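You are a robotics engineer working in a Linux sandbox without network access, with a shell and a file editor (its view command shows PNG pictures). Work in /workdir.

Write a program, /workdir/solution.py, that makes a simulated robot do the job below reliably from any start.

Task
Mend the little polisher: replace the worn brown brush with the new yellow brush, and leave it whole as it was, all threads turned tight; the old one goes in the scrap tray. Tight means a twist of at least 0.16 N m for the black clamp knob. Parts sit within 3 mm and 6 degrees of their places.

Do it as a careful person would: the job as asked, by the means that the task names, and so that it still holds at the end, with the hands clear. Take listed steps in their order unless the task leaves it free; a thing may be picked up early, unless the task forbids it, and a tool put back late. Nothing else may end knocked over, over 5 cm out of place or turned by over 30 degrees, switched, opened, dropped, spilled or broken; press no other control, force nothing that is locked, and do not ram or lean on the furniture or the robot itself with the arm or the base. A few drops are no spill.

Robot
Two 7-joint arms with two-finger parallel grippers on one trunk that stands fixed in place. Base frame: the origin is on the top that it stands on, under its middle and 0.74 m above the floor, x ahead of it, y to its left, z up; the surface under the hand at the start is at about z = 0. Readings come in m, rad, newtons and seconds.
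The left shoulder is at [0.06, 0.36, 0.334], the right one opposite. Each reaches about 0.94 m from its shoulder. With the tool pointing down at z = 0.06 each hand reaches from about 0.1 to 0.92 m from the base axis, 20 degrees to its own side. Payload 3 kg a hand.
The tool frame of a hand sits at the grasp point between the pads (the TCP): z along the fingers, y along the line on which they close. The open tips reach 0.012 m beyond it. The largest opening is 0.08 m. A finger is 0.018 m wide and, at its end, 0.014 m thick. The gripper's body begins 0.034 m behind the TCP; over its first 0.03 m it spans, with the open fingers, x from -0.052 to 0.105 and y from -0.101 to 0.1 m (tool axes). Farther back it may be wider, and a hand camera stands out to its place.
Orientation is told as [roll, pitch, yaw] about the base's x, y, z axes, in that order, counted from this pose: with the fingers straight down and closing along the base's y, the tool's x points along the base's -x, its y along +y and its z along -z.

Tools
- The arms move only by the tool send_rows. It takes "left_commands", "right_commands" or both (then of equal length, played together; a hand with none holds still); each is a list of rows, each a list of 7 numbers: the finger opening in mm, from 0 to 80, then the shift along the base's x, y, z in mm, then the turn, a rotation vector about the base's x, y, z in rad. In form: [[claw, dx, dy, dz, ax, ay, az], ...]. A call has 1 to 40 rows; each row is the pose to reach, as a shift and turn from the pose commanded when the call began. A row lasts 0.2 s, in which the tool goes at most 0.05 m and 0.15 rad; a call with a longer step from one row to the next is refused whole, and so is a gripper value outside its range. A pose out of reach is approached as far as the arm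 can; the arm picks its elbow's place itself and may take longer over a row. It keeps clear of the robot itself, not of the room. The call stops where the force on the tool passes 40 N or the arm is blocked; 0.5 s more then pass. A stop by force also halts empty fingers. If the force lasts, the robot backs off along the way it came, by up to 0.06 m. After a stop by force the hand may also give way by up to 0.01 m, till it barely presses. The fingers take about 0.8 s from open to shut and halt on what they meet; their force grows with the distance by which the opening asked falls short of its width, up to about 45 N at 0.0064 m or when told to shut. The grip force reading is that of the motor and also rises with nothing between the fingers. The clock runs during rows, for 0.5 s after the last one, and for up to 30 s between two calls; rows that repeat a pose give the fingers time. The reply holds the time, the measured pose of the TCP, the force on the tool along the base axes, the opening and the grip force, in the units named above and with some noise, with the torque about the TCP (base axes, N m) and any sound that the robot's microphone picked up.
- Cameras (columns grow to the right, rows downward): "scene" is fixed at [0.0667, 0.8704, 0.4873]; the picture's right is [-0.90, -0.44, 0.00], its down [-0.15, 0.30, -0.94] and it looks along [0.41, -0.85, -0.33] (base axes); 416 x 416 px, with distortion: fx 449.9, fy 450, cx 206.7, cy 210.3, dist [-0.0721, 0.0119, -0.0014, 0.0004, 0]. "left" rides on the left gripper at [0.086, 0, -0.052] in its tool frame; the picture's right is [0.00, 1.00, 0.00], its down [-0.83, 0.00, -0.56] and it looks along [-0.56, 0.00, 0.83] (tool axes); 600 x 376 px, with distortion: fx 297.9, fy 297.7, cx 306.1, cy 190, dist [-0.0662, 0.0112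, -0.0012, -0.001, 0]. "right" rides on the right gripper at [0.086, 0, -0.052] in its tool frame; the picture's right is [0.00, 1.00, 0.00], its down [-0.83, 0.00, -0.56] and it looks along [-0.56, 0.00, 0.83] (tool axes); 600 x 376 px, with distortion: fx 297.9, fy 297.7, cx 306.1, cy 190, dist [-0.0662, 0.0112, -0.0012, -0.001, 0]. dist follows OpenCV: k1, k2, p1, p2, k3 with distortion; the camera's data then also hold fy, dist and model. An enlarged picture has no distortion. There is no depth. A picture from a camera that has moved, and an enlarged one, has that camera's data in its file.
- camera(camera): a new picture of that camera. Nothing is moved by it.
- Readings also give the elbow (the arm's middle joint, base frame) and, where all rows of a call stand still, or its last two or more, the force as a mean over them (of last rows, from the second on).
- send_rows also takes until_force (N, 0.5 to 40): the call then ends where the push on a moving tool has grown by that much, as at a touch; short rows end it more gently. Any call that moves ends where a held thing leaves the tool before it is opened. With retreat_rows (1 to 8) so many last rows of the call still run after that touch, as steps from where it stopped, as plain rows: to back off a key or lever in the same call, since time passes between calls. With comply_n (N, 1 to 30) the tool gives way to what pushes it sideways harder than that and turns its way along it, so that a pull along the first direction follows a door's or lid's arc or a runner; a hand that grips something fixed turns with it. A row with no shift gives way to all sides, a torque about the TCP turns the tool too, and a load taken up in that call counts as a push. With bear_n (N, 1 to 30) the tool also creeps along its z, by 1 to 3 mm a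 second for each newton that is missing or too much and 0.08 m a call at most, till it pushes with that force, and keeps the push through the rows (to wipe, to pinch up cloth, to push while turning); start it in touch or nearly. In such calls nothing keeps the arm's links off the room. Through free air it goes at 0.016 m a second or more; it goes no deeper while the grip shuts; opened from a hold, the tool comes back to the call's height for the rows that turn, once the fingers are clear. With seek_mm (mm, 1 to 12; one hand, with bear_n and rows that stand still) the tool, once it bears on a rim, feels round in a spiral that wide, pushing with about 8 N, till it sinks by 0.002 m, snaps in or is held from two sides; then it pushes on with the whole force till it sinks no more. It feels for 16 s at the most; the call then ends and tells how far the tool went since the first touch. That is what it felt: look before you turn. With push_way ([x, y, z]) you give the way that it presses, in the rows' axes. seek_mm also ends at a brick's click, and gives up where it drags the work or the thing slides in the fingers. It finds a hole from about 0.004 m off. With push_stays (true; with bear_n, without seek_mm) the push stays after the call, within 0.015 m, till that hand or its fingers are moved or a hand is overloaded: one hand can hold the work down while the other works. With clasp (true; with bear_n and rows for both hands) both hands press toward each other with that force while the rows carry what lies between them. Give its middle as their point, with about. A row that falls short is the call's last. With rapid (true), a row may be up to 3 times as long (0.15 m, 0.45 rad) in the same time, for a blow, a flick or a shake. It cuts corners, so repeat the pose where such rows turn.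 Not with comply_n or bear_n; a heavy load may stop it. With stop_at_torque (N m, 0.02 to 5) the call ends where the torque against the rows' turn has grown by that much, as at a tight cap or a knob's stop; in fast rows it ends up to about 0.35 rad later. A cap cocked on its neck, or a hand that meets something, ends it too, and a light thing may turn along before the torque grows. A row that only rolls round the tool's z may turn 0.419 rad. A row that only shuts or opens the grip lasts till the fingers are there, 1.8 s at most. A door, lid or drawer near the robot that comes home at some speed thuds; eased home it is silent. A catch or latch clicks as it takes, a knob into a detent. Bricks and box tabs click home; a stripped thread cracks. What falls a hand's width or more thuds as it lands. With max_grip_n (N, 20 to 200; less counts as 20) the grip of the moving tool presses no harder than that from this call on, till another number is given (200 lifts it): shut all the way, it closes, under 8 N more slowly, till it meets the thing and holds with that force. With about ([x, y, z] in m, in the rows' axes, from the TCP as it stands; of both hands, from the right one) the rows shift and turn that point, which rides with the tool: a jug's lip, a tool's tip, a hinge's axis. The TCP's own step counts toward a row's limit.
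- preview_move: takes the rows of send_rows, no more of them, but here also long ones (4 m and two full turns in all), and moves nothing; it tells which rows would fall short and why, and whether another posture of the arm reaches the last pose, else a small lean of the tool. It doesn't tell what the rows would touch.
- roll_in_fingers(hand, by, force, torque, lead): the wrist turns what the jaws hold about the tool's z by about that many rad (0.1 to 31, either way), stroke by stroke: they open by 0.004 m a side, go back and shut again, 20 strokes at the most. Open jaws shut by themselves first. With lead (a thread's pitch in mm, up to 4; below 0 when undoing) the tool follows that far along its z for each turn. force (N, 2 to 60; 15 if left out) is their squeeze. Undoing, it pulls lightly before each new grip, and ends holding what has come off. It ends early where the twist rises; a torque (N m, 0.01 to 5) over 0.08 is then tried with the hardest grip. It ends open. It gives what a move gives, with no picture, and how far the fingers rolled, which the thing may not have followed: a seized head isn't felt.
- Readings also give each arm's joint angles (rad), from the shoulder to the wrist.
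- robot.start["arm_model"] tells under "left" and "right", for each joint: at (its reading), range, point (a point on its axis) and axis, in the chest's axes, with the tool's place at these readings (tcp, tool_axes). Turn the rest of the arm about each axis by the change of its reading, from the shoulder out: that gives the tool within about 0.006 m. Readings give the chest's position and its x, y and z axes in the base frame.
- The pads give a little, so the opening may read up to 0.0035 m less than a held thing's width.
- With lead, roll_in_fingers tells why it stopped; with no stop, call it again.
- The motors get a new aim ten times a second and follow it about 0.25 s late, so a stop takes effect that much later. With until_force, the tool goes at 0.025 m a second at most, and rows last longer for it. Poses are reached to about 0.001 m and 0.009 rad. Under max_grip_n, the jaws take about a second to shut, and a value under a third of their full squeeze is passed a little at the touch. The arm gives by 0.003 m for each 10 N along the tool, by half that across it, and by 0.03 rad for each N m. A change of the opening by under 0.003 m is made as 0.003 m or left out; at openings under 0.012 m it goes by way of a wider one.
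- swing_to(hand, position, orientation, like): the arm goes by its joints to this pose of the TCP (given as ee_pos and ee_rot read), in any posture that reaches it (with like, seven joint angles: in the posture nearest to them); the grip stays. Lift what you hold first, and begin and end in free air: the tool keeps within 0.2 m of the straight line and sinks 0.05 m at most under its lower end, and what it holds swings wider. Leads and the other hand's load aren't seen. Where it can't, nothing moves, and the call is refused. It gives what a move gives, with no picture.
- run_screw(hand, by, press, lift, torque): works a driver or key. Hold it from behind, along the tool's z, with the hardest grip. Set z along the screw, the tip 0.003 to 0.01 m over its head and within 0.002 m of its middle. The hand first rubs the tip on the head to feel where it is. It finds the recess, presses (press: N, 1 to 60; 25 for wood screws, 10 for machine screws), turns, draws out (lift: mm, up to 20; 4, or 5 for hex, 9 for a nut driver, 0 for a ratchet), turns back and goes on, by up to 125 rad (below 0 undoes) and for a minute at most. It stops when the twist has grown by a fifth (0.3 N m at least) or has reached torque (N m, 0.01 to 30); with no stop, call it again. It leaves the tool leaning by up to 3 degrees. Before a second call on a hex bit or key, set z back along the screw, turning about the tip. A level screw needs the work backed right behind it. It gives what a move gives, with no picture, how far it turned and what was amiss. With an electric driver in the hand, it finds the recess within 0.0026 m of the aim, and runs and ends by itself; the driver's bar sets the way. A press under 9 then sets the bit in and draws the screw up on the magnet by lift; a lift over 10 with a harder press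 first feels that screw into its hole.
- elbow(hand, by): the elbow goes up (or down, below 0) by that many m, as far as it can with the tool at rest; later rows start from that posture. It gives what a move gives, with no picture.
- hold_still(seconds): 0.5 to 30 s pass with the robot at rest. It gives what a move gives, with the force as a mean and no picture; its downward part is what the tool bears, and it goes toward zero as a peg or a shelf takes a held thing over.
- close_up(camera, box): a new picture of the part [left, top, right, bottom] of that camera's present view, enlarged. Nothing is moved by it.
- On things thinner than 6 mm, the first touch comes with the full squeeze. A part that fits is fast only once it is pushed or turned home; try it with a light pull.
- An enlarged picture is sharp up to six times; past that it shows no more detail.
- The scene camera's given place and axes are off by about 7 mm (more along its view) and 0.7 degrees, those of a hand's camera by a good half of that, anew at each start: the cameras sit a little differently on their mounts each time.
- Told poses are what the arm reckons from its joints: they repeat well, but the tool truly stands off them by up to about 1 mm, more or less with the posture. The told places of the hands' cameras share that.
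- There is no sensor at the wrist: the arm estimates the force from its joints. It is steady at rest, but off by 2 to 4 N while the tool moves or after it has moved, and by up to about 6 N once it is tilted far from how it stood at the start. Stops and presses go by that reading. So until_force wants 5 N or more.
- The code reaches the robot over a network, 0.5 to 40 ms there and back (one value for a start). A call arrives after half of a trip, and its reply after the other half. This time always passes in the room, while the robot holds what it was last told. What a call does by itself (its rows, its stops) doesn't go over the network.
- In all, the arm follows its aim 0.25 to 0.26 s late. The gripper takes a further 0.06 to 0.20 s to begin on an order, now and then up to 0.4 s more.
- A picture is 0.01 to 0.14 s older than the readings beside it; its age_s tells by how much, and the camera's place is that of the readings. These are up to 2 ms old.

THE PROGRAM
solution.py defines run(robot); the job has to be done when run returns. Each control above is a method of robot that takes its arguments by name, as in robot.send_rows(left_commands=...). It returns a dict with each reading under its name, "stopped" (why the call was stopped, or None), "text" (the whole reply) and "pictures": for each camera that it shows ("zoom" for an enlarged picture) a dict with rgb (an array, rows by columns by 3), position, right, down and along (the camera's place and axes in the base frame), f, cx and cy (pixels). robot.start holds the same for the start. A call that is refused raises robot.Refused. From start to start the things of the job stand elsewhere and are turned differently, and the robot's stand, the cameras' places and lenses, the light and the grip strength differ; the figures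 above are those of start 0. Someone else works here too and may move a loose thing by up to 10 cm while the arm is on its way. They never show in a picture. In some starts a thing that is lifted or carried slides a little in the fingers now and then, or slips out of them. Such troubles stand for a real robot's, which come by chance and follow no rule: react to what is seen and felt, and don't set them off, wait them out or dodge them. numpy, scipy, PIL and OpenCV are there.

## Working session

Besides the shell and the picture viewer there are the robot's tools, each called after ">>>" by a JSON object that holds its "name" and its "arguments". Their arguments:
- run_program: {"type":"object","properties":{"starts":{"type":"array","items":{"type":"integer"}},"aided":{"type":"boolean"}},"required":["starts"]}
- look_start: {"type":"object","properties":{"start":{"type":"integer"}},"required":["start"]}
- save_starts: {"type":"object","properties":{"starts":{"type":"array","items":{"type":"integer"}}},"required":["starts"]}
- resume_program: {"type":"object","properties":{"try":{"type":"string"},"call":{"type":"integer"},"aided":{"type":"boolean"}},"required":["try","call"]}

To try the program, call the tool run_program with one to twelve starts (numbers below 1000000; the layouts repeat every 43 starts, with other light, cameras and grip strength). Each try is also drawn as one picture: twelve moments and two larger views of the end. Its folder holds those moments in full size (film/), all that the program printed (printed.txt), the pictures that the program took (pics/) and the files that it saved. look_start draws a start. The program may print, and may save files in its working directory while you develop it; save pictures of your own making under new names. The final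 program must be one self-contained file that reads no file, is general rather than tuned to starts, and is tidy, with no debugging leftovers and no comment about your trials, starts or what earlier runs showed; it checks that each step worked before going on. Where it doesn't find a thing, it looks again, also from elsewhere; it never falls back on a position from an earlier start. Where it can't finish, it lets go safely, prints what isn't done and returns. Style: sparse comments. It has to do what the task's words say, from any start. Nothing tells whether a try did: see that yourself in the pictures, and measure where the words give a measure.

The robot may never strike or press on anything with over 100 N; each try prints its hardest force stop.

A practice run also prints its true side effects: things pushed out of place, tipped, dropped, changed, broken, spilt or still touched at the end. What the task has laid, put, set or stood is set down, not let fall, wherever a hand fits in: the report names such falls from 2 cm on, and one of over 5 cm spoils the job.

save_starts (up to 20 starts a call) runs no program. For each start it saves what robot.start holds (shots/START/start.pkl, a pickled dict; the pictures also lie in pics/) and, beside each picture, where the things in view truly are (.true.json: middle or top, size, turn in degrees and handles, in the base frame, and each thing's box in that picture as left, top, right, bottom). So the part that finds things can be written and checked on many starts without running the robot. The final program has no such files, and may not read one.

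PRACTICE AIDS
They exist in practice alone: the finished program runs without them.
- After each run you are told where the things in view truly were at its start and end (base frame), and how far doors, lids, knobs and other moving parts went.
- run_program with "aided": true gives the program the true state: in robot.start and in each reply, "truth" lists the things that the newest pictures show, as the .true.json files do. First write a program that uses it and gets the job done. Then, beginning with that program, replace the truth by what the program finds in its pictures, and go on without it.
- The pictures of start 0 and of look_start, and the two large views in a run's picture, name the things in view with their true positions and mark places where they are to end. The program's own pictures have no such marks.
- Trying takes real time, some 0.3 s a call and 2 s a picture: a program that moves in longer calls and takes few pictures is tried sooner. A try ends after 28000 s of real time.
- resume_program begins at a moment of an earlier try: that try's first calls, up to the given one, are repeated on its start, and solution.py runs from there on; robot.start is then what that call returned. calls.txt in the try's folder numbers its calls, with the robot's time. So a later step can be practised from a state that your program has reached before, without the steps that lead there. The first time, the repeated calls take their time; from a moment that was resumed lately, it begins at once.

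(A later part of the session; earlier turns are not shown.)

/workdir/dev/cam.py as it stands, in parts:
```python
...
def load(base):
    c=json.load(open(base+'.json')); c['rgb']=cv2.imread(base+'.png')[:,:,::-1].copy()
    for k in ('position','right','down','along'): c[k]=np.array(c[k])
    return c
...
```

>>> {"name": "run_program", "arguments": {"starts": [12902,12905,12907,12908,12911,12912,12913,12915,12917,12918,12919,12921]}}

```text
start 12902: the program ran to its end; ended at 763 s after 428 calls; force stops 0; side effects: none; picture: runs/047_start12902/film.png
truly, at the start (base frame, m): little polisher middle [0.254, -0.068, 0.085], turned -93.0 degrees; new yellow brush middle [0.39, -0.26, 0.015], turned 115.0 degrees; black shine brush middle [0.254, -0.068, 0.102], turned -93.0 degrees; cream buffing wheel middle [0.254, -0.068, 0.131], turned -93.0 degrees; steel flange middle [0.254, -0.068, 0.152], turned -93.0 degrees; black clamp knob middle [0.254, -0.068, 0.169], turned -93.0 degrees; worn brown brush middle [0.254, -0.068, 0.061], turned -93.0 degrees; scrap tray top [0.26, 0.135, 0.004], turned -90.0 degrees; polisher leaflet middle [0.592, -0.202, 0.133], turned -82.0 degrees; waterproofing spray can middle [0.71, 0.43, 0.095], turned -90.0 degrees; leather grease tin middle [0.69, 0.32, 0.018], turned -60.0 degrees
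truly, at the end (base frame, m): little polisher middle [0.254, -0.068, 0.085], turned -93.0 degrees; new yellow brush middle [0.254, -0.069, 0.061], turned 86.0 degrees; black shine brush middle [0.254, -0.068, 0.102], turned -10.0 degrees; cream buffing wheel middle [0.253, -0.068, 0.131], turned 67.0 degrees; steel flange middle [0.254, -0.068, 0.152], turned -76.0 degrees; black clamp knob middle [0.254, -0.068, 0.169], turned -163.0 degrees
The polisher is mended.

start 12905: the program ran to its end; ended at 803 s after 424 calls; force stops 0; side effects: none; picture: runs/047_start12905/film.png
truly, at the start (base frame, m): little polisher middle [0.314, 0.006, 0.085], turned -45.0 degrees; black shine brush middle [0.314, 0.006, 0.102], turned -45.0 degrees; cream buffing wheel middle [0.314, 0.006, 0.131], turned -45.0 degrees; steel flange middle [0.314, 0.006, 0.152], turned -45.0 degrees; black clamp knob middle [0.314, 0.006, 0.169], turned -45.0 degrees; worn brown brush middle [0.314, 0.006, 0.061], turned -45.0 degrees; scrap tray top [0.26, 0.235, 0.004], turned -90.0 degrees; waterproofing spray can middle [0.71, 0.53, 0.095], turned -90.0 degrees; leather grease tin middle [0.69, 0.42, 0.018], turned -60.0 degrees; polisher leaflet middle [0.629, 0.063, 0.133], turned -82.0 degrees
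truly, at the end (base frame, m): little polisher middle [0.314, 0.006, 0.085], turned -45.0 degrees; new yellow brush middle [0.314, 0.006, 0.061], turned -116.0 degrees; black shine brush middle [0.314, 0.006, 0.102], turned -72.0 degrees; cream buffing wheel middle [0.314, 0.006, 0.131], turned 51.0 degrees; steel flange middle [0.314, 0.006, 0.152], turned 70.0 degrees; black clamp knob middle [0.314, 0.006, 0.169], turned -111.0 degrees; worn brown brush middle [0.256, 0.237, 0.019], turned 133.0 degrees; scrap tray top [0.26, 0.235, 0.004], turned -90.0 degrees
The polisher is mended.

start 12907: the program ran to its end; ended at 708 s after 402 calls; force stops 0; side effects: none; picture: runs/047_start12907/film.png
truly, at the start (base frame, m): little polisher middle [0.201, 0.105, 0.085], turned -43.0 degrees; new yellow brush middle [0.221, -0.154, 0.015], turned -163.0 degrees; black shine brush middle [0.201, 0.105, 0.102], turned -43.0 degrees; cream buffing wheel middle [0.201, 0.105, 0.131], turned -43.0 degrees; steel flange middle [0.201, 0.105, 0.152], turned -43.0 degrees; black clamp knob middle [0.201, 0.105, 0.169], turned -43.0 degrees; worn brown brush middle [0.201, 0.105, 0.061], turned -43.0 degrees; polisher leaflet middle [0.613, 0.057, 0.133], turned -86.0 degrees; waterproofing spray can middle [0.71, 0.63, 0.095], turned -90.0 degrees
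truly, at the end (base frame, m): little polisher middle [0.201, 0.105, 0.085], turned -43.0 degrees; new yellow brush middle [0.201, 0.105, 0.061], turned 142.0 degrees; black shine brush middle [0.202, 0.106, 0.102], turned -42.0 degrees; cream buffing wheel middle [0.202, 0.105, 0.131], turned -52.0 degrees; steel flange middle [0.202, 0.105, 0.152], turned -43.0 degrees; black clamp knob middle [0.201, 0.105, 0.169], turned -118.0 degrees; worn brown brush middle [0.258, 0.334, 0.019], turned -60.0 degrees; scrap tray top [0.26, 0.335, 0.004], turned -90.0 degrees
The polisher is mended.

start 12908: the program ran to its end; ended at 749 s after 416 calls; force stops 0; side effects: none; picture: runs/047_start12908/film.png
truly, at the start (base frame, m): little polisher middle [0.2, -0.13, 0.085], turned -33.0 degrees; new yellow brush middle [0.263, -0.318, 0.015], turned 157.0 degrees; black shine brush middle [0.2, -0.13, 0.102], turned -33.0 degrees; cream buffing wheel middle [0.2, -0.13, 0.131], turned -33.0 degrees; steel flange middle [0.2, -0.13, 0.152], turned -33.0 degrees; black clamp knob middle [0.2, -0.13, 0.169], turned -33.0 degrees; worn brown brush middle [0.2, -0.13, 0.061], turned -33.0 degrees; scrap tray top [0.26, 0.135, 0.004], turned -90.0 degrees; polisher leaflet middle [0.544, 0.023, 0.133], turned -97.0 degrees
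truly, at the end (base frame, m): little polisher middle [0.199, -0.129, 0.085], turned -33.0 degrees; new yellow brush middle [0.2, -0.13, 0.061], turned 165.0 degrees; black shine brush middle [0.2, -0.13, 0.102], turned -38.0 degrees; cream buffing wheel middle [0.2, -0.129, 0.131], turned 51.0 degrees; steel flange middle [0.2, -0.129, 0.152], turned -10.0 degrees; black clamp knob middle [0.199, -0.129, 0.169], turned -92.0 degrees; worn brown brush middle [0.257, 0.136, 0.019], turned -110.0 degrees; scrap tray top [0.26, 0.135, 0.004], turned -90.0 degrees
The polisher is mended.

start 12911: the program ran to its end; ended at 762 s after 414 calls; force stops 0; side effects: none; picture: runs/047_start12911/film.png
truly, at the start (base frame, m): little polisher middle [0.201, 0.123, 0.085], turned -60.0 degrees; new yellow brush middle [0.132, -0.087, 0.015], turned -30.0 degrees; black shine brush middle [0.201, 0.123, 0.102], turned -60.0 degrees; cream buffing wheel middle [0.201, 0.123, 0.131], turned -60.0 degrees; steel flange middle [0.201, 0.123, 0.152], turned -60.0 degrees; black clamp knob middle [0.201, 0.123, 0.169], turned -60.0 degrees; worn brown brush middle [0.201, 0.123, 0.061], turned -60.0 degrees; scrap tray top [0.26, 0.335, 0.004], turned -90.0 degrees; polisher leaflet middle [0.518, 0.08, 0.133], turned -105.0 degrees
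truly, at the end (base frame, m): little polisher middle [0.2, 0.123, 0.085], turned -61.0 degrees; new yellow brush middle [0.2, 0.123, 0.061], turned -84.0 degrees; black shine brush middle [0.2, 0.123, 0.102], turned -59.0 degrees; cream buffing wheel middle [0.2, 0.123, 0.131], turned -162.0 degrees; steel flange middle [0.2, 0.123, 0.152], turned -81.0 degrees; black clamp knob middle [0.2, 0.123, 0.169], turned -110.0 degrees; worn brown brush middle [0.26, 0.338, 0.019], turned -66.0 degrees; scrap tray top [0.26, 0.335, 0.004], turned -90.0 degrees
The polisher is mended.

start 12912: the program ran to its end; ended at 714 s after 410 calls; force stops 0; side effects: none; picture: runs/047_start12912/film.png
truly, at the start (base frame, m): little polisher middle [0.254, -0.068, 0.085], turned -98.0 degrees; new yellow brush middle [0.204, -0.302, 0.015], turned -2.0 degrees; black shine brush middle [0.254, -0.068, 0.102], turned -98.0 degrees; cream buffing wheel middle [0.254, -0.068, 0.131], turned -98.0 degrees; steel flange middle [0.254, -0.068, 0.152], turned -98.0 degrees; black clamp knob middle [0.254, -0.068, 0.169], turned -98.0 degrees; worn brown brush middle [0.254, -0.068, 0.061], turned -98.0 degrees; scrap tray top [0.26, 0.135, 0.004], turned -90.0 degrees; polisher leaflet middle [0.524, -0.012, 0.133], turned -99.0 degrees; shoelace box middle [0.7, -0.58, 0.05], turned -97.0 degrees; leather grease tin middle [0.69, 0.32, 0.018], turned -60.0 degrees; waterproofing spray can middle [0.71, 0.43, 0.095], turned -90.0 degrees
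truly, at the end (base frame, m): little polisher middle [0.253, -0.068, 0.085], turned -99.0 degrees; new yellow brush middle [0.253, -0.068, 0.061], turned 33.0 degrees; black shine brush middle [0.254, -0.068, 0.102], turned -95.0 degrees; cream buffing wheel middle [0.254, -0.068, 0.131], turned -96.0 degrees; steel flange middle [0.254, -0.067, 0.152], turned -92.0 degrees; black clamp knob middle [0.253, -0.068, 0.169], turned -178.0 degrees; worn brown brush middle [0.258, 0.132, 0.019], turned -115.0 degrees; scrap tray top [0.26, 0.135, 0.004], turned -90.0 degrees
The polisher is mended.

start 12913: the program ran to its end; ended at 883 s after 424 calls; force stops 0; side effects: none; picture: runs/047_start12913/film.png
truly, at the start (base frame, m): little polisher middle [0.207, -0.116, 0.085], turned -113.0 degrees; new yellow brush middle [0.446, -0.187, 0.015], turned -166.0 degrees; black shine brush middle [0.207, -0.116, 0.102], turned -113.0 degrees; cream buffing wheel middle [0.207, -0.116, 0.131], turned -113.0 degrees; steel flange middle [0.207, -0.116, 0.152], turned -113.0 degrees; black clamp knob middle [0.207, -0.116, 0.169], turned -113.0 degrees; worn brown brush middle [0.207, -0.116, 0.061], turned -113.0 degrees; scrap tray top [0.26, 0.135, 0.004], turned -90.0 degrees; polisher leaflet middle [0.639, -0.106, 0.133], turned -90.0 degrees; scrap tray middle [0.26, 0.135, 0.011], turned -90.0 degrees
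truly, at the end (base frame, m): little polisher middle [0.207, -0.115, 0.085], turned -114.0 degrees; new yellow brush middle [0.207, -0.116, 0.061], turned 47.0 degrees; black shine brush middle [0.207, -0.115, 0.102], turned -106.0 degrees; cream buffing wheel middle [0.207, -0.115, 0.131], turned -113.0 degrees; steel flange middle [0.207, -0.115, 0.152], turned -83.0 degrees; black clamp knob middle [0.207, -0.115, 0.169], turned -56.0 degrees; worn brown brush middle [0.259, 0.139, 0.019], turned 177.0 degrees; scrap tray top [0.26, 0.135, 0.004], turned -90.0 degrees
The worn brush has slipped from the fingers.
The flange has slipped from the fingers.
The polisher is mended.

start 12915: the program ran to its end; ended at 848 s after 475 calls; force stops 0; side effects: none; picture: runs/047_start12915/film.png
truly, at the start (base frame, m): little polisher middle [0.332, 0.001, 0.085], turned -84.0 degrees; new yellow brush middle [0.112, -0.144, 0.015], turned 176.0 degrees; black shine brush middle [0.332, 0.001, 0.102], turned -84.0 degrees; cream buffing wheel middle [0.332, 0.001, 0.131], turned -84.0 degrees; steel flange middle [0.332, 0.001, 0.152], turned -84.0 degrees; black clamp knob middle [0.332, 0.001, 0.169], turned -84.0 degrees; worn brown brush middle [0.332, 0.001, 0.061], turned -84.0 degrees; scrap tray top [0.26, 0.235, 0.004], turned -90.0 degrees; polisher leaflet middle [0.575, 0.082, 0.133], turned -105.0 degrees; waterproofing spray can middle [0.71, 0.53, 0.095], turned -90.0 degrees; leather grease tin middle [0.69, 0.42, 0.018], turned -60.0 degrees
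truly, at the end (base frame, m): little polisher middle [0.332, 0.001, 0.085], turned -84.0 degrees; new yellow brush middle [0.332, 0.001, 0.061], turned -72.0 degrees; black shine brush middle [0.332, 0.001, 0.102], turned -78.0 degrees; cream buffing wheel middle [0.331, 0.001, 0.131], turned 89.0 degrees; steel flange middle [0.332, 0.001, 0.152], turned -82.0 degrees; black clamp knob middle [0.332, 0.001, 0.169], turned -146.0 degrees; worn brown brush middle [0.257, 0.235, 0.019], turned 92.0 degrees; scrap tray top [0.26, 0.235, 0.004], turned -90.0 degrees
The flange has slipped from the fingers.
The buffing wheel has slipped from the fingers.
The polisher is mended.

start 12917: the program ran to its end; ended at 846 s after 447 calls; force stops 0; side effects: none; picture: runs/047_start12917/film.png
truly, at the start (base frame, m): little polisher middle [0.218, -0.116, 0.085], turned -50.0 degrees; new yellow brush middle [0.335, -0.314, 0.015], turned 59.0 degrees; black shine brush middle [0.218, -0.116, 0.102], turned -50.0 degrees; cream buffing wheel middle [0.218, -0.116, 0.131], turned -50.0 degrees; steel flange middle [0.218, -0.116, 0.152], turned -50.0 degrees; black clamp knob middle [0.218, -0.116, 0.169], turned -50.0 degrees; worn brown brush middle [0.218, -0.116, 0.061], turned -50.0 degrees; scrap tray top [0.26, 0.135, 0.004], turned -90.0 degrees; polisher leaflet middle [0.522, 0.017, 0.133], turned -84.0 degrees
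truly, at the end (base frame, m): little polisher middle [0.218, -0.116, 0.085], turned -50.0 degrees; new yellow brush middle [0.218, -0.116, 0.061], turned 29.0 degrees; black shine brush middle [0.218, -0.116, 0.102], turned -43.0 degrees; cream buffing wheel middle [0.218, -0.116, 0.131], turned -58.0 degrees; steel flange middle [0.218, -0.116, 0.152], turned 34.0 degrees; black clamp knob middle [0.218, -0.116, 0.169], turned -115.0 degrees; worn brown brush middle [0.258, 0.135, 0.019], turned -128.0 degrees
The flange has slipped from the fingers.
The polisher is mended.

start 12918: the program ran to its end; ended at 760 s after 412 calls; force stops 0; side effects: none; picture: runs/047_start12918/film.png
truly, at the start (base frame, m): little polisher middle [0.237, -0.153, 0.085], turned -130.0 degrees; new yellow brush middle [0.271, -0.361, 0.015], turned 84.0 degrees; black shine brush middle [0.237, -0.153, 0.102], turned -130.0 degrees; cream buffing wheel middle [0.237, -0.153, 0.131], turned -130.0 degrees; steel flange middle [0.237, -0.153, 0.152], turned -130.0 degrees; black clamp knob middle [0.237, -0.153, 0.169], turned -130.0 degrees; scrap tray top [0.26, 0.085, 0.004], turned -90.0 degrees; polisher leaflet middle [0.595, -0.017, 0.133], turned -92.0 degrees
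truly, at the end (base frame, m): little polisher middle [0.237, -0.153, 0.085], turned -130.0 degrees; new yellow brush middle [0.237, -0.153, 0.061], turned 133.0 degrees; black shine brush middle [0.237, -0.153, 0.102], turned -90.0 degrees; cream buffing wheel middle [0.237, -0.153, 0.131], turned -99.0 degrees; steel flange middle [0.237, -0.153, 0.152], turned -129.0 degrees; black clamp knob middle [0.237, -0.153, 0.169], turned -5.0 degrees; worn brown brush middle [0.257, 0.087, 0.019], turned 118.0 degrees; scrap tray top [0.26, 0.085, 0.004], turned -90.0 degrees
The polisher is mended.

start 12919: the program ran to its end; ended at 709 s after 402 calls; force stops 0; side effects: none; picture: runs/047_start12919/film.png
truly, at the start (base frame, m): little polisher middle [0.273, -0.072, 0.085], turned -131.0 degrees; new yellow brush middle [0.32, -0.293, 0.015], turned -33.0 degrees; black shine brush middle [0.273, -0.072, 0.102], turned -131.0 degrees; cream buffing wheel middle [0.273, -0.072, 0.131], turned -131.0 degrees; steel flange middle [0.273, -0.072, 0.152], turned -131.0 degrees; black clamp knob middle [0.273, -0.072, 0.169], turned -131.0 degrees; worn brown brush middle [0.273, -0.072, 0.061], turned -131.0 degrees; scrap tray top [0.26, 0.235, 0.004], turned -90.0 degrees; polisher leaflet middle [0.571, -0.063, 0.133], turned -88.0 degrees; leather grease tin middle [0.69, 0.42, 0.018], turned -60.0 degrees; waterproofing spray can middle [0.71, 0.53, 0.095], turned -90.0 degrees; scrap tray middle [0.26, 0.235, 0.011], turned -90.0 degrees
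truly, at the end (base frame, m): little polisher middle [0.273, -0.072, 0.085], turned -131.0 degrees; new yellow brush middle [0.272, -0.073, 0.061], turned -43.0 degrees; black shine brush middle [0.272, -0.072, 0.102], turned -128.0 degrees; cream buffing wheel middle [0.272, -0.073, 0.131], turned -132.0 degrees; steel flange middle [0.273, -0.072, 0.152], turned -129.0 degrees; black clamp knob middle [0.273, -0.072, 0.169], turned 158.0 degrees; worn brown brush middle [0.257, 0.235, 0.019], turned 165.0 degrees; scrap tray top [0.26, 0.235, 0.004], turned -90.0 degrees
The polisher is mended.

start 12921: the program ran to its end; ended at 743 s after 406 calls; force stops 0; side effects: none; picture: runs/047_start12921/film.png
truly, at the start (base frame, m): little polisher middle [0.176, -0.078, 0.085], turned -68.0 degrees; new yellow brush middle [0.303, -0.303, 0.015], turned 81.0 degrees; black shine brush middle [0.176, -0.078, 0.102], turned -68.0 degrees; cream buffing wheel middle [0.176, -0.078, 0.131], turned -68.0 degrees; steel flange middle [0.176, -0.078, 0.152], turned -68.0 degrees; black clamp knob middle [0.176, -0.078, 0.169], turned -68.0 degrees; worn brown brush middle [0.176, -0.078, 0.061], turned -68.0 degrees; scrap tray top [0.26, 0.135, 0.004], turned -90.0 degrees; polisher leaflet middle [0.515, -0.224, 0.133], turned -80.0 degrees; shoelace box middle [0.7, -0.58, 0.05], turned -97.0 degrees
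truly, at the end (base frame, m): little polisher middle [0.176, -0.078, 0.085], turned -68.0 degrees; new yellow brush middle [0.176, -0.078, 0.061], turned 32.0 degrees; black shine brush middle [0.176, -0.078, 0.102], turned -120.0 degrees; cream buffing wheel middle [0.176, -0.077, 0.131], turned 47.0 degrees; steel flange middle [0.176, -0.077, 0.152], turned -100.0 degrees; black clamp knob middle [0.176, -0.078, 0.169], turned -132.0 degrees; worn brown brush middle [0.256, 0.133, 0.019], turned -98.0 degrees; scrap tray top [0.26, 0.135, 0.004], turned -90.0 degrees
The black brush has slipped from the fingers.
The polisher is mended.
```

```bash
cd /workdir; cat dev/check.py; python3 dev/check.py 047 "{12902:(0.254,-0.068,0.26,0.135)}"
```

```text
import sys,glob,json,cv2,numpy as np
run=sys.argv[1]; spec=eval(sys.argv[2])
def crop(d,p,size,last=3):
    best=None
    for f in sorted(glob.glob(d+'/pics/*.json')):
        c=json.load(open(f)); v=np.array(p)-c['position']; z=v@c['along']
        if z<0.08: continue
        u=c['cx']+c['f']*(v@c['right'])/z; w=c['cy']+c['f']*(v@c['down'])/z; h=int(size*c['f']/z)
        if 0.6*h<u<600-0.6*h and 0.6*h<w<376-0.6*h and not (150<u<460 and w>200): best=(f,int(u),int(w),h)
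    if not best: return np.zeros((210,210,3),np.uint8)
    f,u,w,h=best; im=np.pad(cv2.imread(f[:-4]+'png'),((400,400),(400,400),(0,0)))[w+400-h:w+400+h,u+400-h:u+400+h]
    im=cv2.resize(im,(210,210),interpolation=cv2.INTER_CUBIC); cv2.putText(im,d.split('start')[1]+' #'+f.split('/')[-1][:3],(2,14),0,0.5,(0,255,255),1); return im
ims=[]
for s,(bx,by,tx,ty) in spec.items():
    d=f'/workdir/runs/{run}_start{s}'
    ims+=[crop(d,[tx,ty,0.01],0.11),crop(d,[bx,by,0.1],0.09)]
while len(ims)%6: ims.append(ims[0]*0)
cv2.imwrite('/tmp/m.png',np.vstack([np.hstack(ims[i:i+6]) for i in range(0,len(ims),6)]))
```

View /workdir/runs/047_start12902/film.png

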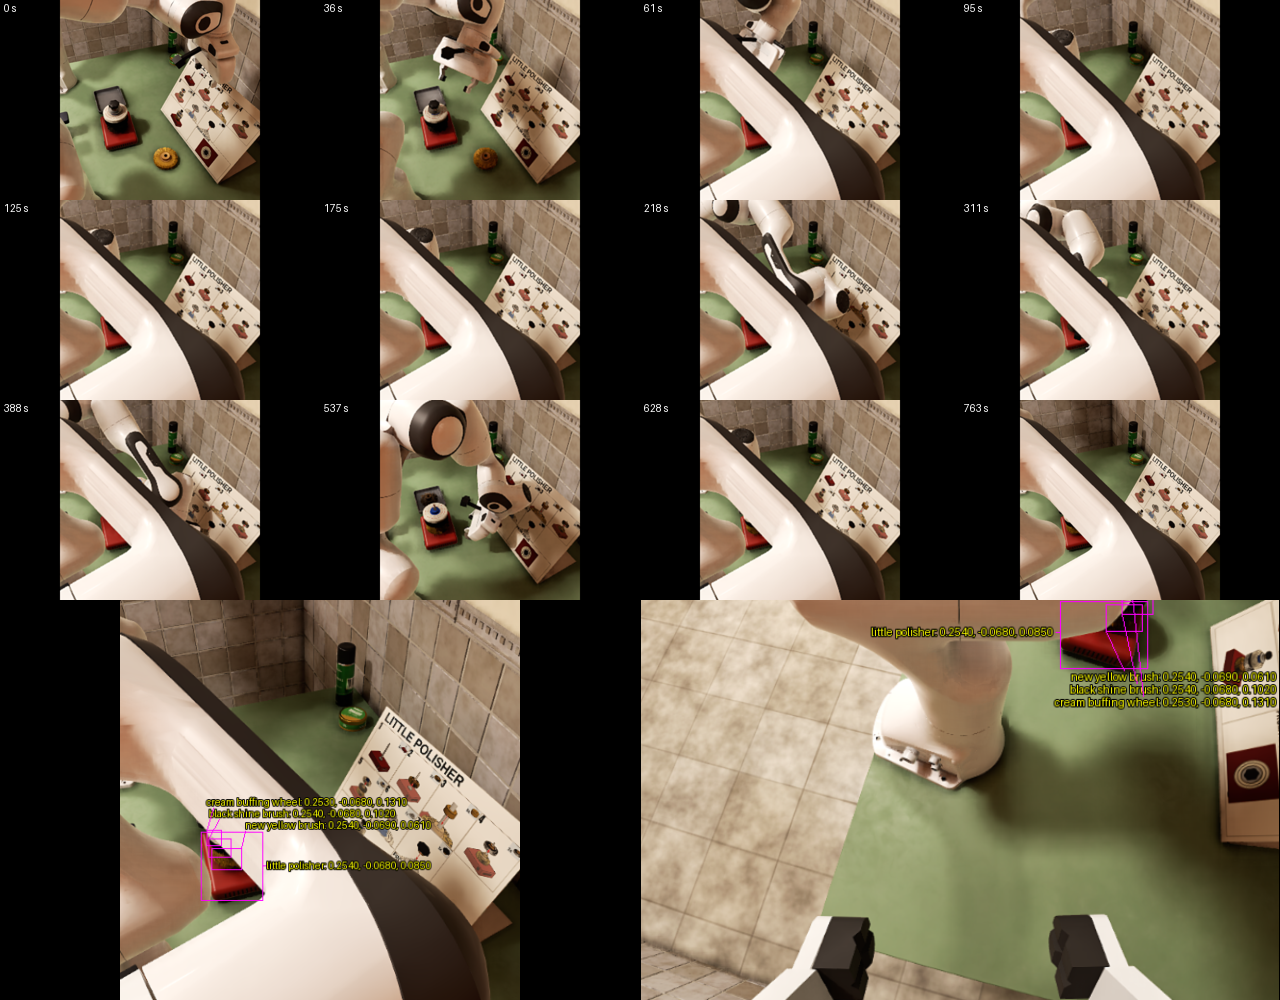

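View /tmp/m.png

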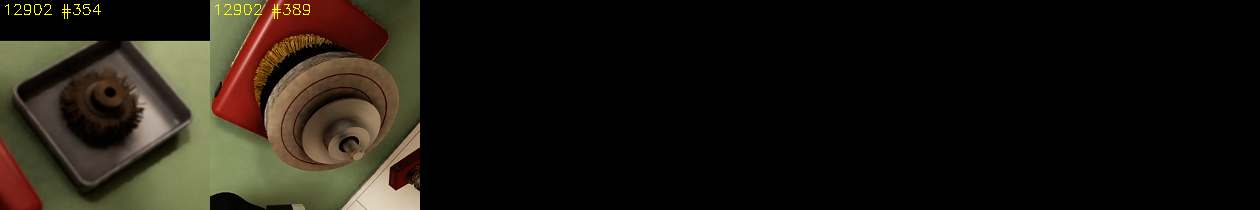

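>>> {"name": "run_program", "arguments": {"starts": [12922,12923,12924,12926,12928,12929,12930,12931,12932,12934,12935,12936]}}

```text
start 12922: the program ran to its end; ended at 769 s after 430 calls; force stops 0; side effects: none; picture: runs/048_start12922/film.png
truly, at the start (base frame, m): little polisher middle [0.222, -0.203, 0.085], turned -140.0 degrees; new yellow brush middle [0.194, -0.482, 0.015], turned 140.0 degrees; black shine brush middle [0.222, -0.203, 0.102], turned -140.0 degrees; cream buffing wheel middle [0.222, -0.203, 0.131], turned -140.0 degrees; steel flange middle [0.222, -0.203, 0.152], turned -140.0 degrees; black clamp knob middle [0.222, -0.203, 0.169], turned -140.0 degrees; worn brown brush middle [0.222, -0.203, 0.061], turned -140.0 degrees; polisher leaflet middle [0.611, -0.216, 0.133], turned -80.0 degrees
truly, at the end (base frame, m): little polisher middle [0.222, -0.203, 0.085], turned -141.0 degrees; new yellow brush middle [0.222, -0.203, 0.061], turned -134.0 degrees; black shine brush middle [0.222, -0.203, 0.102], turned -49.0 degrees; cream buffing wheel middle [0.222, -0.203, 0.131], turned -123.0 degrees; steel flange middle [0.222, -0.203, 0.152], turned 100.0 degrees; black clamp knob middle [0.222, -0.203, 0.169], turned 152.0 degrees; worn brown brush middle [0.257, 0.037, 0.019], turned 116.0 degrees
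The polisher is mended.

start 12923: the program ran to its end; ended at 828 s after 463 calls; force stops 0; side effects: none; picture: runs/048_start12923/film.png
truly, at the start (base frame, m): little polisher middle [0.262, -0.227, 0.085], turned -88.0 degrees; new yellow brush middle [0.364, -0.415, 0.015], turned 17.0 degrees; black shine brush middle [0.262, -0.227, 0.102], turned -88.0 degrees; cream buffing wheel middle [0.262, -0.227, 0.131], turned -88.0 degrees; steel flange middle [0.262, -0.227, 0.152], turned -88.0 degrees; black clamp knob middle [0.262, -0.227, 0.169], turned -88.0 degrees; worn brown brush middle [0.262, -0.227, 0.061], turned -88.0 degrees; scrap tray top [0.26, 0.035, 0.004], turned -90.0 degrees; polisher leaflet middle [0.615, -0.163, 0.133], turned -92.0 degrees
truly, at the end (base frame, m): little polisher middle [0.262, -0.227, 0.085], turned -88.0 degrees; new yellow brush middle [0.261, -0.227, 0.061], turned 61.0 degrees; black shine brush middle [0.262, -0.227, 0.102], turned -88.0 degrees; cream buffing wheel middle [0.262, -0.227, 0.131], turned 16.0 degrees; steel flange middle [0.261, -0.227, 0.152], turned 158.0 degrees; black clamp knob middle [0.262, -0.227, 0.169], turned -147.0 degrees; worn brown brush middle [0.258, 0.039, 0.019], turned 105.0 degrees; scrap tray top [0.26, 0.035, 0.004], turned -90.0 degrees
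The polisher is mended.

start 12924: the program ran to its end; ended at 745 s after 416 calls; force stops 0; side effects: none; picture: runs/048_start12924/film.png
truly, at the start (base frame, m): little polisher middle [0.312, -0.116, 0.085], turned -101.0 degrees; new yellow brush middle [0.225, -0.331, 0.015], turned 104.0 degrees; black shine brush middle [0.312, -0.116, 0.102], turned -101.0 degrees; cream buffing wheel middle [0.312, -0.116, 0.131], turned -101.0 degrees; steel flange middle [0.312, -0.116, 0.152], turned -101.0 degrees; black clamp knob middle [0.312, -0.116, 0.169], turned -101.0 degrees; worn brown brush middle [0.312, -0.116, 0.061], turned -101.0 degrees; scrap tray top [0.26, 0.135, 0.004], turned -90.0 degrees; polisher leaflet middle [0.562, -0.063, 0.133], turned -107.0 degrees; leather grease tin middle [0.69, 0.32, 0.018], turned -60.0 degrees; waterproofing spray can middle [0.71, 0.43, 0.095], turned -90.0 degrees
truly, at the end (base frame, m): little polisher middle [0.312, -0.116, 0.085], turned -101.0 degrees; new yellow brush middle [0.312, -0.116, 0.061], turned 140.0 degrees; black shine brush middle [0.312, -0.116, 0.102], turned -88.0 degrees; cream buffing wheel middle [0.312, -0.116, 0.131], turned -104.0 degrees; steel flange middle [0.312, -0.116, 0.152], turned -97.0 degrees; black clamp knob middle [0.312, -0.116, 0.169], turned 62.0 degrees; worn brown brush middle [0.257, 0.135, 0.019], turned 153.0 degrees; scrap tray top [0.26, 0.135, 0.004], turned -90.0 degrees
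The polisher is mended.

start 12926: the program ran to its end; ended at 740 s after 416 calls; force stops 0; side effects: none; picture: runs/048_start12926/film.png
truly, at the start (base frame, m): little polisher middle [0.319, -0.042, 0.085], turned -90.0 degrees; new yellow brush middle [0.315, -0.321, 0.015], turned -3.0 degrees; black shine brush middle [0.319, -0.042, 0.102], turned -90.0 degrees; cream buffing wheel middle [0.319, -0.042, 0.131], turned -90.0 degrees; steel flange middle [0.319, -0.042, 0.152], turned -90.0 degrees; black clamp knob middle [0.319, -0.042, 0.169], turned -90.0 degrees; worn brown brush middle [0.319, -0.042, 0.061], turned -90.0 degrees; waterproofing spray can middle [0.66, 0.48, 0.095], turned -90.0 degrees; leather grease tin middle [0.64, 0.37, 0.018], turned -60.0 degrees; polisher leaflet middle [0.574, -0.09, 0.133], turned -99.0 degrees
truly, at the end (base frame, m): little polisher middle [0.319, -0.042, 0.085], turned -90.0 degrees; new yellow brush middle [0.319, -0.043, 0.061], turned -26.0 degrees; black shine brush middle [0.319, -0.043, 0.102], turned -99.0 degrees; cream buffing wheel middle [0.319, -0.043, 0.131], turned -99.0 degrees; steel flange middle [0.319, -0.043, 0.152], turned -90.0 degrees; black clamp knob middle [0.319, -0.042, 0.169], turned -162.0 degrees
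The worn brush has slipped from the fingers.
The polisher is mended.

start 12928: the program ran to its end; ended at 868 s after 521 calls; force stops 0; side effects: none; picture: runs/048_start12928/film.png
truly, at the start (base frame, m): little polisher middle [0.278, 0.139, 0.085], turned -46.0 degrees; new yellow brush middle [0.272, -0.052, 0.015], turned 152.0 degrees; black shine brush middle [0.278, 0.139, 0.102], turned -46.0 degrees; cream buffing wheel middle [0.278, 0.139, 0.131], turned -46.0 degrees; steel flange middle [0.278, 0.139, 0.152], turned -46.0 degrees; black clamp knob middle [0.278, 0.139, 0.169], turned -46.0 degrees; worn brown brush middle [0.278, 0.139, 0.061], turned -46.0 degrees; scrap tray top [0.26, 0.335, 0.004], turned -90.0 degrees; polisher leaflet middle [0.59, 0.108, 0.133], turned -88.0 degrees
truly, at the end (base frame, m): little polisher middle [0.278, 0.139, 0.085], turned -46.0 degrees; new yellow brush middle [0.278, 0.139, 0.061], turned -154.0 degrees; black shine brush middle [0.363, 0.011, 0.015], turned 170.0 degrees; cream buffing wheel middle [0.174, -0.175, 0.015], turned 77.0 degrees; steel flange middle [0.376, -0.125, 0.007], turned -9.0 degrees; black clamp knob middle [0.443, 0.0, 0.01], turned -21.0 degrees; worn brown brush middle [0.257, 0.334, 0.019], turned 1.0 degrees; scrap tray top [0.26, 0.335, 0.004], turned -90.0 degrees
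The spacer has slipped from the fingers.
The black brush has slipped from the fingers.
Stopped: the black brush can't be brought to its place. Not done: fit the black brush, fit the buffing wheel, fit the flange, fit the knob, tighten the knob.

start 12929: the program ran to its end; ended at 746 s after 426 calls; force stops 0; side effects: none; picture: runs/048_start12929/film.png
truly, at the start (base frame, m): little polisher middle [0.211, -0.056, 0.085], turned -32.0 degrees; new yellow brush middle [0.188, -0.236, 0.015], turned -68.0 degrees; black shine brush middle [0.211, -0.056, 0.102], turned -32.0 degrees; cream buffing wheel middle [0.211, -0.056, 0.131], turned -32.0 degrees; steel flange middle [0.211, -0.056, 0.152], turned -32.0 degrees; black clamp knob middle [0.211, -0.056, 0.169], turned -32.0 degrees; worn brown brush middle [0.211, -0.056, 0.061], turned -32.0 degrees; polisher leaflet middle [0.538, -0.038, 0.133], turned -70.0 degrees; waterproofing spray can middle [0.71, 0.53, 0.095], turned -90.0 degrees; leather grease tin middle [0.69, 0.42, 0.018], turned -60.0 degrees
truly, at the end (base frame, m): little polisher middle [0.211, -0.056, 0.085], turned -32.0 degrees; new yellow brush middle [0.211, -0.057, 0.061], turned -86.0 degrees; black shine brush middle [0.211, -0.057, 0.102], turned -11.0 degrees; cream buffing wheel middle [0.211, -0.056, 0.131], turned -87.0 degrees; steel flange middle [0.211, -0.056, 0.152], turned 41.0 degrees; black clamp knob middle [0.211, -0.056, 0.169], turned -94.0 degrees; worn brown brush middle [0.258, 0.239, 0.019], turned -78.0 degrees
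The polisher is mended.

start 12930: the program ran to its end; ended at 762 s after 426 calls; force stops 0; side effects: none; picture: runs/048_start12930/film.png
truly, at the start (base frame, m): little polisher middle [0.276, -0.144, 0.085], turned -110.0 degrees; new yellow brush middle [0.236, -0.392, 0.015], turned -6.0 degrees; black shine brush middle [0.276, -0.144, 0.102], turned -110.0 degrees; cream buffing wheel middle [0.276, -0.144, 0.131], turned -110.0 degrees; steel flange middle [0.276, -0.144, 0.152], turned -110.0 degrees; black clamp knob middle [0.276, -0.144, 0.169], turned -110.0 degrees; worn brown brush middle [0.276, -0.144, 0.061], turned -110.0 degrees; scrap tray top [0.26, 0.135, 0.004], turned -90.0 degrees; polisher leaflet middle [0.593, -0.117, 0.133], turned -97.0 degrees
truly, at the end (base frame, m): little polisher middle [0.276, -0.144, 0.085], turned -110.0 degrees; new yellow brush middle [0.275, -0.144, 0.061], turned 47.0 degrees; black shine brush middle [0.276, -0.144, 0.102], turned -80.0 degrees; cream buffing wheel middle [0.276, -0.144, 0.131], turned -12.0 degrees; steel flange middle [0.276, -0.144, 0.152], turned -12.0 degrees; black clamp knob middle [0.276, -0.144, 0.169], turned -164.0 degrees; worn brown brush middle [0.256, 0.136, 0.019], turned 148.0 degrees; scrap tray top [0.26, 0.135, 0.004], turned -90.0 degrees
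The polisher is mended.

start 12931: the program ran to its end; ended at 774 s after 428 calls; force stops 0; side effects: none; picture: runs/048_start12931/film.png
truly, at the start (base frame, m): little polisher middle [0.281, -0.153, 0.085], turned 177.0 degrees; new yellow brush middle [0.343, -0.318, 0.015], turned 166.0 degrees; black shine brush middle [0.281, -0.153, 0.102], turned 177.0 degrees; cream buffing wheel middle [0.281, -0.153, 0.131], turned 177.0 degrees; steel flange middle [0.281, -0.153, 0.152], turned 177.0 degrees; black clamp knob middle [0.281, -0.153, 0.169], turned 177.0 degrees; worn brown brush middle [0.281, -0.153, 0.061], turned 177.0 degrees; scrap tray top [0.26, 0.135, 0.004], turned -90.0 degrees; polisher leaflet middle [0.589, -0.189, 0.133], turned -72.0 degrees; scrap tray middle [0.26, 0.135, 0.011], turned -90.0 degrees
truly, at the end (base frame, m): little polisher middle [0.281, -0.153, 0.085], turned 176.0 degrees; new yellow brush middle [0.28, -0.153, 0.061], turned -144.0 degrees; black shine brush middle [0.281, -0.153, 0.102], turned -155.0 degrees; cream buffing wheel middle [0.281, -0.153, 0.131], turned 39.0 degrees; steel flange middle [0.281, -0.153, 0.152], turned 67.0 degrees; black clamp knob middle [0.281, -0.153, 0.169], turned 156.0 degrees; worn brown brush middle [0.255, 0.135, 0.019], turned 75.0 degrees
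The polisher is mended.

start 12932: the program ran to its end; ended at 771 s after 446 calls; force stops 0; side effects: none; picture: runs/048_start12932/film.png
truly, at the start (base frame, m): little polisher middle [0.354, -0.099, 0.085], turned -42.0 degrees; new yellow brush middle [0.162, -0.206, 0.015], turned -21.0 degrees; black shine brush middle [0.354, -0.099, 0.102], turned -42.0 degrees; cream buffing wheel middle [0.354, -0.099, 0.131], turned -42.0 degrees; steel flange middle [0.354, -0.099, 0.152], turned -42.0 degrees; black clamp knob middle [0.354, -0.099, 0.169], turned -42.0 degrees; worn brown brush middle [0.354, -0.099, 0.061], turned -42.0 degrees; scrap tray top [0.26, 0.135, 0.004], turned -90.0 degrees; polisher leaflet middle [0.606, -0.067, 0.133], turned -81.0 degrees; leather grease tin middle [0.69, 0.32, 0.018], turned -60.0 degrees; waterproofing spray can middle [0.71, 0.43, 0.095], turned -90.0 degrees
truly, at the end (base frame, m): little polisher middle [0.354, -0.099, 0.085], turned -42.0 degrees; new yellow brush middle [0.354, -0.099, 0.061], turned -9.0 degrees; black shine brush middle [0.354, -0.1, 0.102], turned -42.0 degrees; cream buffing wheel middle [0.354, -0.099, 0.131], turned -45.0 degrees; steel flange middle [0.354, -0.1, 0.152], turned -49.0 degrees; black clamp knob middle [0.354, -0.099, 0.169], turned -104.0 degrees
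The flange has slipped from the fingers.
The buffing wheel has slipped from the fingers.
The polisher is mended.

start 12934: the program ran to its end; ended at 809 s after 444 calls; force stops 0; side effects: none; picture: runs/048_start12934/film.png
truly, at the start (base frame, m): little polisher middle [0.177, 0.085, 0.085], turned -128.0 degrees; new yellow brush middle [0.277, -0.154, 0.015], turned 113.0 degrees; black shine brush middle [0.177, 0.085, 0.102], turned -128.0 degrees; cream buffing wheel middle [0.177, 0.085, 0.131], turned -128.0 degrees; steel flange middle [0.177, 0.085, 0.152], turned -128.0 degrees; black clamp knob middle [0.177, 0.085, 0.169], turned -128.0 degrees; worn brown brush middle [0.177, 0.085, 0.061], turned -128.0 degrees; scrap tray top [0.26, 0.335, 0.004], turned -90.0 degrees; polisher leaflet middle [0.49, 0.155, 0.133], turned -106.0 degrees
truly, at the end (base frame, m): little polisher middle [0.177, 0.084, 0.085], turned -127.0 degrees; cream buffing wheel middle [0.176, 0.084, 0.131], turned -143.0 degrees; steel flange middle [0.176, 0.084, 0.152], turned -168.0 degrees; worn brown brush middle [0.257, 0.336, 0.019], turned -145.0 degrees; scrap tray top [0.26, 0.335, 0.004], turned -90.0 degrees
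The worn brush has slipped from the fingers.
The polisher is mended.

start 12935: the program ran to its end; ended at 806 s after 459 calls; force stops 0; side effects: none; picture: runs/048_start12935/film.png
truly, at the start (base frame, m): little polisher middle [0.357, -0.074, 0.085], turned -126.0 degrees; new yellow brush middle [0.332, -0.329, 0.015], turned -61.0 degrees; black shine brush middle [0.357, -0.074, 0.102], turned -126.0 degrees; cream buffing wheel middle [0.357, -0.074, 0.131], turned -126.0 degrees; steel flange middle [0.357, -0.074, 0.152], turned -126.0 degrees; black clamp knob middle [0.357, -0.074, 0.169], turned -126.0 degrees; worn brown brush middle [0.357, -0.074, 0.061], turned -126.0 degrees; scrap tray top [0.26, 0.135, 0.004], turned -90.0 degrees; polisher leaflet middle [0.641, -0.14, 0.133], turned -91.0 degrees
truly, at the end (base frame, m): little polisher middle [0.357, -0.074, 0.085], turned -127.0 degrees; new yellow brush middle [0.357, -0.075, 0.061], turned -66.0 degrees; black shine brush middle [0.357, -0.074, 0.102], turned -123.0 degrees; cream buffing wheel middle [0.357, -0.075, 0.131], turned -124.0 degrees; steel flange middle [0.357, -0.074, 0.152], turned 95.0 degrees; black clamp knob middle [0.357, -0.074, 0.169], turned -102.0 degrees
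The polisher is mended.

start 12936: the program ran to its end; ended at 771 s after 440 calls; force stops 0; side effects: none; picture: runs/048_start12936/film.png
truly, at the start (base frame, m): little polisher middle [0.267, -0.107, 0.085], turned -81.0 degrees; new yellow brush middle [0.228, -0.318, 0.015], turned 37.0 degrees; black shine brush middle [0.267, -0.107, 0.102], turned -81.0 degrees; cream buffing wheel middle [0.267, -0.107, 0.131], turned -81.0 degrees; steel flange middle [0.267, -0.107, 0.152], turned -81.0 degrees; black clamp knob middle [0.267, -0.107, 0.169], turned -81.0 degrees; worn brown brush middle [0.267, -0.107, 0.061], turned -81.0 degrees; scrap tray top [0.26, 0.185, 0.004], turned -90.0 degrees; polisher leaflet middle [0.625, -0.078, 0.133], turned -99.0 degrees; shoelace box middle [0.7, -0.53, 0.05], turned -97.0 degrees; leather grease tin middle [0.69, 0.37, 0.018], turned -60.0 degrees; waterproofing spray can middle [0.71, 0.48, 0.095], turned -90.0 degrees
truly, at the end (base frame, m): little polisher middle [0.266, -0.107, 0.085], turned -81.0 degrees; new yellow brush middle [0.266, -0.107, 0.061], turned 85.0 degrees; black shine brush middle [0.267, -0.107, 0.102], turned 88.0 degrees; cream buffing wheel middle [0.267, -0.107, 0.131], turned -77.0 degrees; steel flange middle [0.267, -0.107, 0.152], turned -72.0 degrees; black clamp knob middle [0.266, -0.107, 0.169], turned -143.0 degrees; worn brown brush middle [0.255, 0.186, 0.019], turned -151.0 degrees; scrap tray top [0.26, 0.185, 0.004], turned -90.0 degrees
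The yellow brush has slipped from the fingers.
The black brush has slipped from the fingers.
The polisher is mended.
```

View /workdir/runs/048_start12928/film.png

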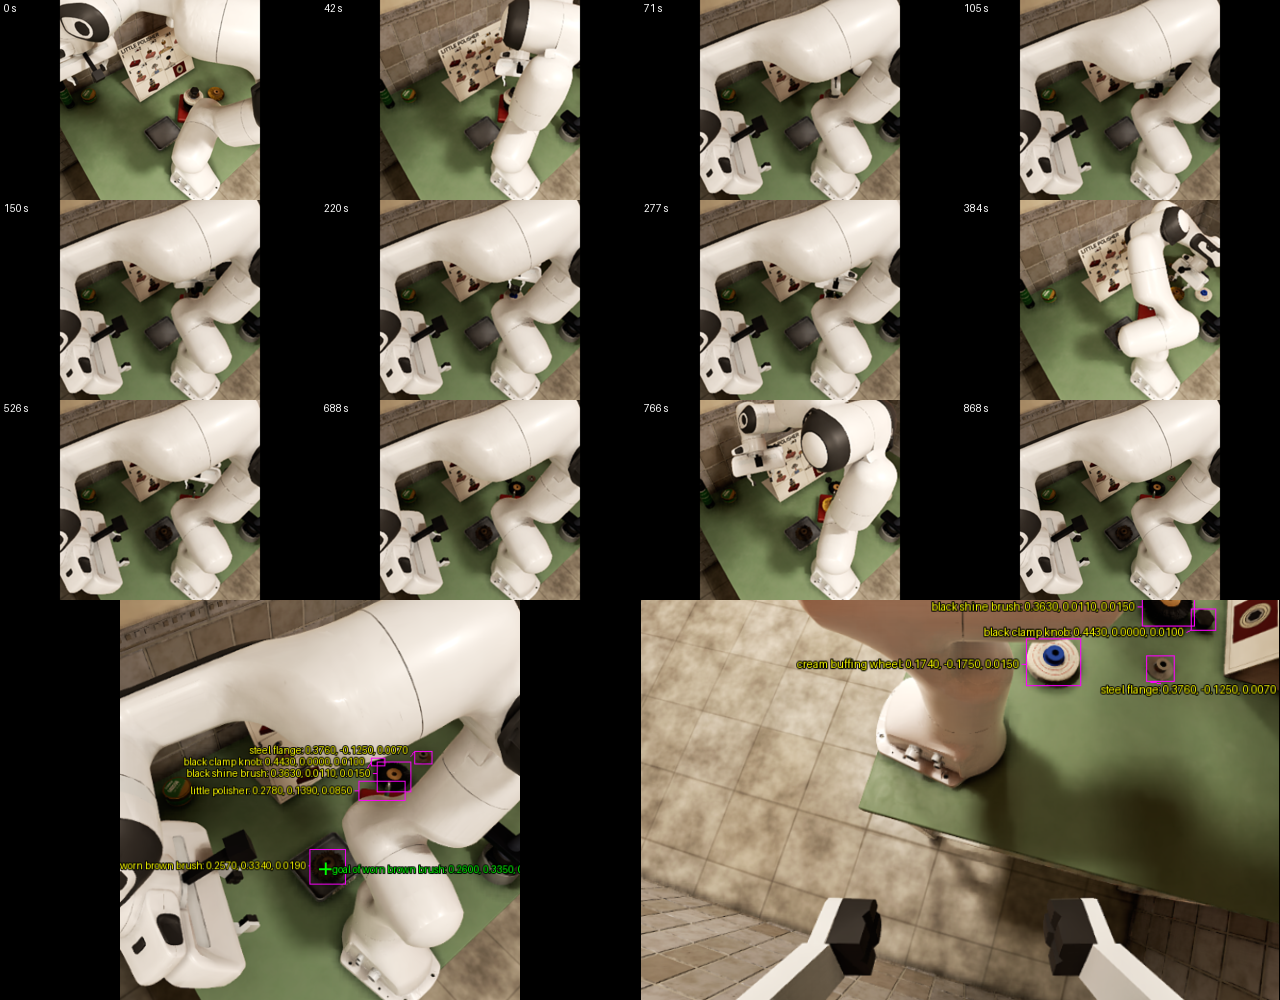

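```bash
cd /workdir; ls runs/048_start12928; cat runs/048_start12928/printed.txt; python3 - <<'E'
import glob,json,numpy as np
for f in sorted(glob.glob('/workdir/runs/048_start12928/pics/*.json'))[25:]:
    c=json.load(open(f)); print(f.split('/')[-1],np.round(c['position'],3),np.round(c['along'],2))
E
cat dev/mont.py
```

```text
calls.txt
film
film.png
pics
printed.txt
solution.py
The spacer has slipped from the fingers.
The black brush has slipped from the fingers.
Stopped: the black brush can't be brought to its place. Not done: fit the black brush, fit the buffing wheel, fit the flange, fit the knob, tighten the knob.
210_right.json [0.264 0.159 0.318] [-0.11  0.15 -0.98]
225_right.json [ 0.434 -0.181  0.317] [-0.12  0.15 -0.98]
233_left.json [0.26  0.156 0.318] [-0.13  0.13 -0.98]
238_left.json [0.26  0.155 0.309] [-0.13  0.14 -0.98]
241_left.json [0.392 0.416 0.317] [-0.19 -0.   -0.98]
249_left.json [0.232 0.33  0.318] [-0.19 -0.   -0.98]
252_left.json [ 0.272 -0.029  0.318] [ 0.02  0.18 -0.98]
255_left.json [ 0.275 -0.028  0.191] [ 0.02  0.18 -0.98]
260_left.json [ 0.274 -0.028  0.162] [ 0.03  0.18 -0.98]
263_left.json [0.372 0.042 0.318] [-0.13  0.14 -0.98]
265_left.json [0.259 0.155 0.31 ] [-0.13  0.14 -0.98]
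279_right.json [ 0.436 -0.181  0.317] [-0.11  0.16 -0.98]
281_right.json [ 0.435 -0.181  0.174] [-0.11  0.16 -0.98]
286_right.json [ 0.436 -0.182  0.144] [-0.11  0.16 -0.98]
288_right.json [0.298 0.11  0.317] [-0.11  0.16 -0.98]
290_right.json [0.262 0.159 0.292] [-0.11  0.16 -0.98]
310_right.json [ 0.259 -0.169  0.317] [-0.12 -0.14 -0.98]
312_right.json [ 0.259 -0.171  0.317] [-0.11 -0.15 -0.98]
314_right.json [ 0.259 -0.171  0.174] [-0.11 -0.15 -0.98]
320_right.json [ 0.259 -0.171  0.144] [-0.12 -0.15 -0.98]
324_right.json [ 0.261 -0.162  0.318] [-0.12 -0.14 -0.98]
326_right.json [ 0.261 -0.169  0.318] [-0.11 -0.15 -0.98]
328_right.json [ 0.261 -0.17   0.174] [-0.11 -0.15 -0.98]
333_right.json [ 0.261 -0.168  0.144] [-0.11 -0.15 -0.98]
337_right.json [0.299 0.111 0.317] [-0.11  0.16 -0.98]
339_right.json [0.264 0.159 0.292] [-0.11  0.16 -0.98]
361_right.json [ 0.302 -0.26   0.317] [-0.17 -0.07 -0.98]
363_right.json [ 0.303 -0.261  0.191] [-0.18 -0.07 -0.98]
368_right.json [ 0.303 -0.261  0.161] [-0.18 -0.07 -0.98]
371_right.json [0.328 0.071 0.317] [-0.11  0.15 -0.98]
381_right.json [0.263 0.161 0.297] [-0.11  0.15 -0.98]
385_right.json [0.419 0.152 0.472] [ 0.01  0.   -1.  ]
391_right.json [0.354 0.065 0.318] [-0.09  0.16 -0.98]
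393_right.json [0.357 0.072 0.192] [-0.1   0.16 -0.98]
401_right.json [0.346 0.057 0.318] [-0.18  0.05 -0.98]
403_right.json [0.351 0.055 0.191] [-0.18  0.06 -0.98]
415_left.json [0.366 0.071 0.318] [-0.06  0.18 -0.98]
417_left.json [0.362 0.06  0.192] [-0.06  0.18 -0.98]
424_left.json [0.354 0.054 0.319] [-0.13  0.14 -0.98]
426_left.json [0.384 0.028 0.318] [ 0.13  0.14 -0.98]
428_left.json [0.383 0.03  0.192] [ 0.13  0.14 -0.98]
437_left.json [0.34  0.013 0.318] [-0.19  0.02 -0.98]
439_left.json [0.34  0.013 0.191] [-0.19  0.02 -0.98]
446_left.json [ 0.346 -0.004  0.317] [-0.14 -0.11 -0.98]
448_left.json [ 0.345 -0.003  0.192] [-0.15 -0.11 -0.98]
460_right.json [ 0.345 -0.001  0.317] [-0.16 -0.1  -0.98]
462_right.json [ 0.344 -0.001  0.19 ] [-0.16 -0.1  -0.98]
469_right.json [0.342 0.017 0.318] [-0.19  0.03 -0.98]
471_right.json [0.342 0.015 0.191] [-0.19  0.03 -0.98]
478_right.json [0.347 0.025 0.317] [-0.15  0.11 -0.98]
481_right.json [0.344 0.026 0.191] [-0.15  0.11 -0.98]
488_right.json [0.354 0.032 0.317] [-0.09  0.17 -0.98]
490_right.json [0.354 0.033 0.19 ] [-0.09  0.17 -0.98]
497_right.json [0.364 0.034 0.317] [-0.01  0.19 -0.98]
499_right.json [0.364 0.036 0.191] [-0.01  0.19 -0.98]
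511_left.json [0.372 0.033 0.317] [ 0.06  0.18 -0.98]
513_left.json [0.373 0.032 0.192] [ 0.06  0.18 -0.98]
520_left.json [0.348 0.028 0.318] [-0.12  0.14 -0.98]
522_left.json [0.349 0.027 0.192] [-0.12  0.14 -0.98]
529_left.json [0.359 0.032 0.317] [-0.05  0.18 -0.98]
531_left.json [0.358 0.033 0.192] [-0.05  0.18 -0.98]
540_left.json [0.388 0.015 0.318] [ 0.18  0.07 -0.98]
542_left.json [0.386 0.016 0.191] [ 0.18  0.07 -0.98]
554_right.json [0.45  0.021 0.272] [-0.56 -0.07 -0.83]
556_right.json [0.447 0.022 0.145] [-0.56 -0.07 -0.83]
564_right.json [ 0.437 -0.016  0.272] [-0.53  0.17 -0.83]
566_right.json [ 0.444 -0.013  0.146] [-0.53  0.17 -0.83]
import sys
from PIL import Image
out=sys.argv[1]; cols=int(sys.argv[2]); fs=sys.argv[3:]
ims=[Image.open(f).convert('RGB') for f in fs]
w=max(i.size[0] for i in ims); h=max(i.size[1] for i in ims)
rows=(len(ims)+cols-1)//cols
W=Image.new('RGB',(w*cols,h*rows))
for i,im in enumerate(ims): W.paste(im,((i%cols)*w,(i//cols)*h))
W.save(out)
```

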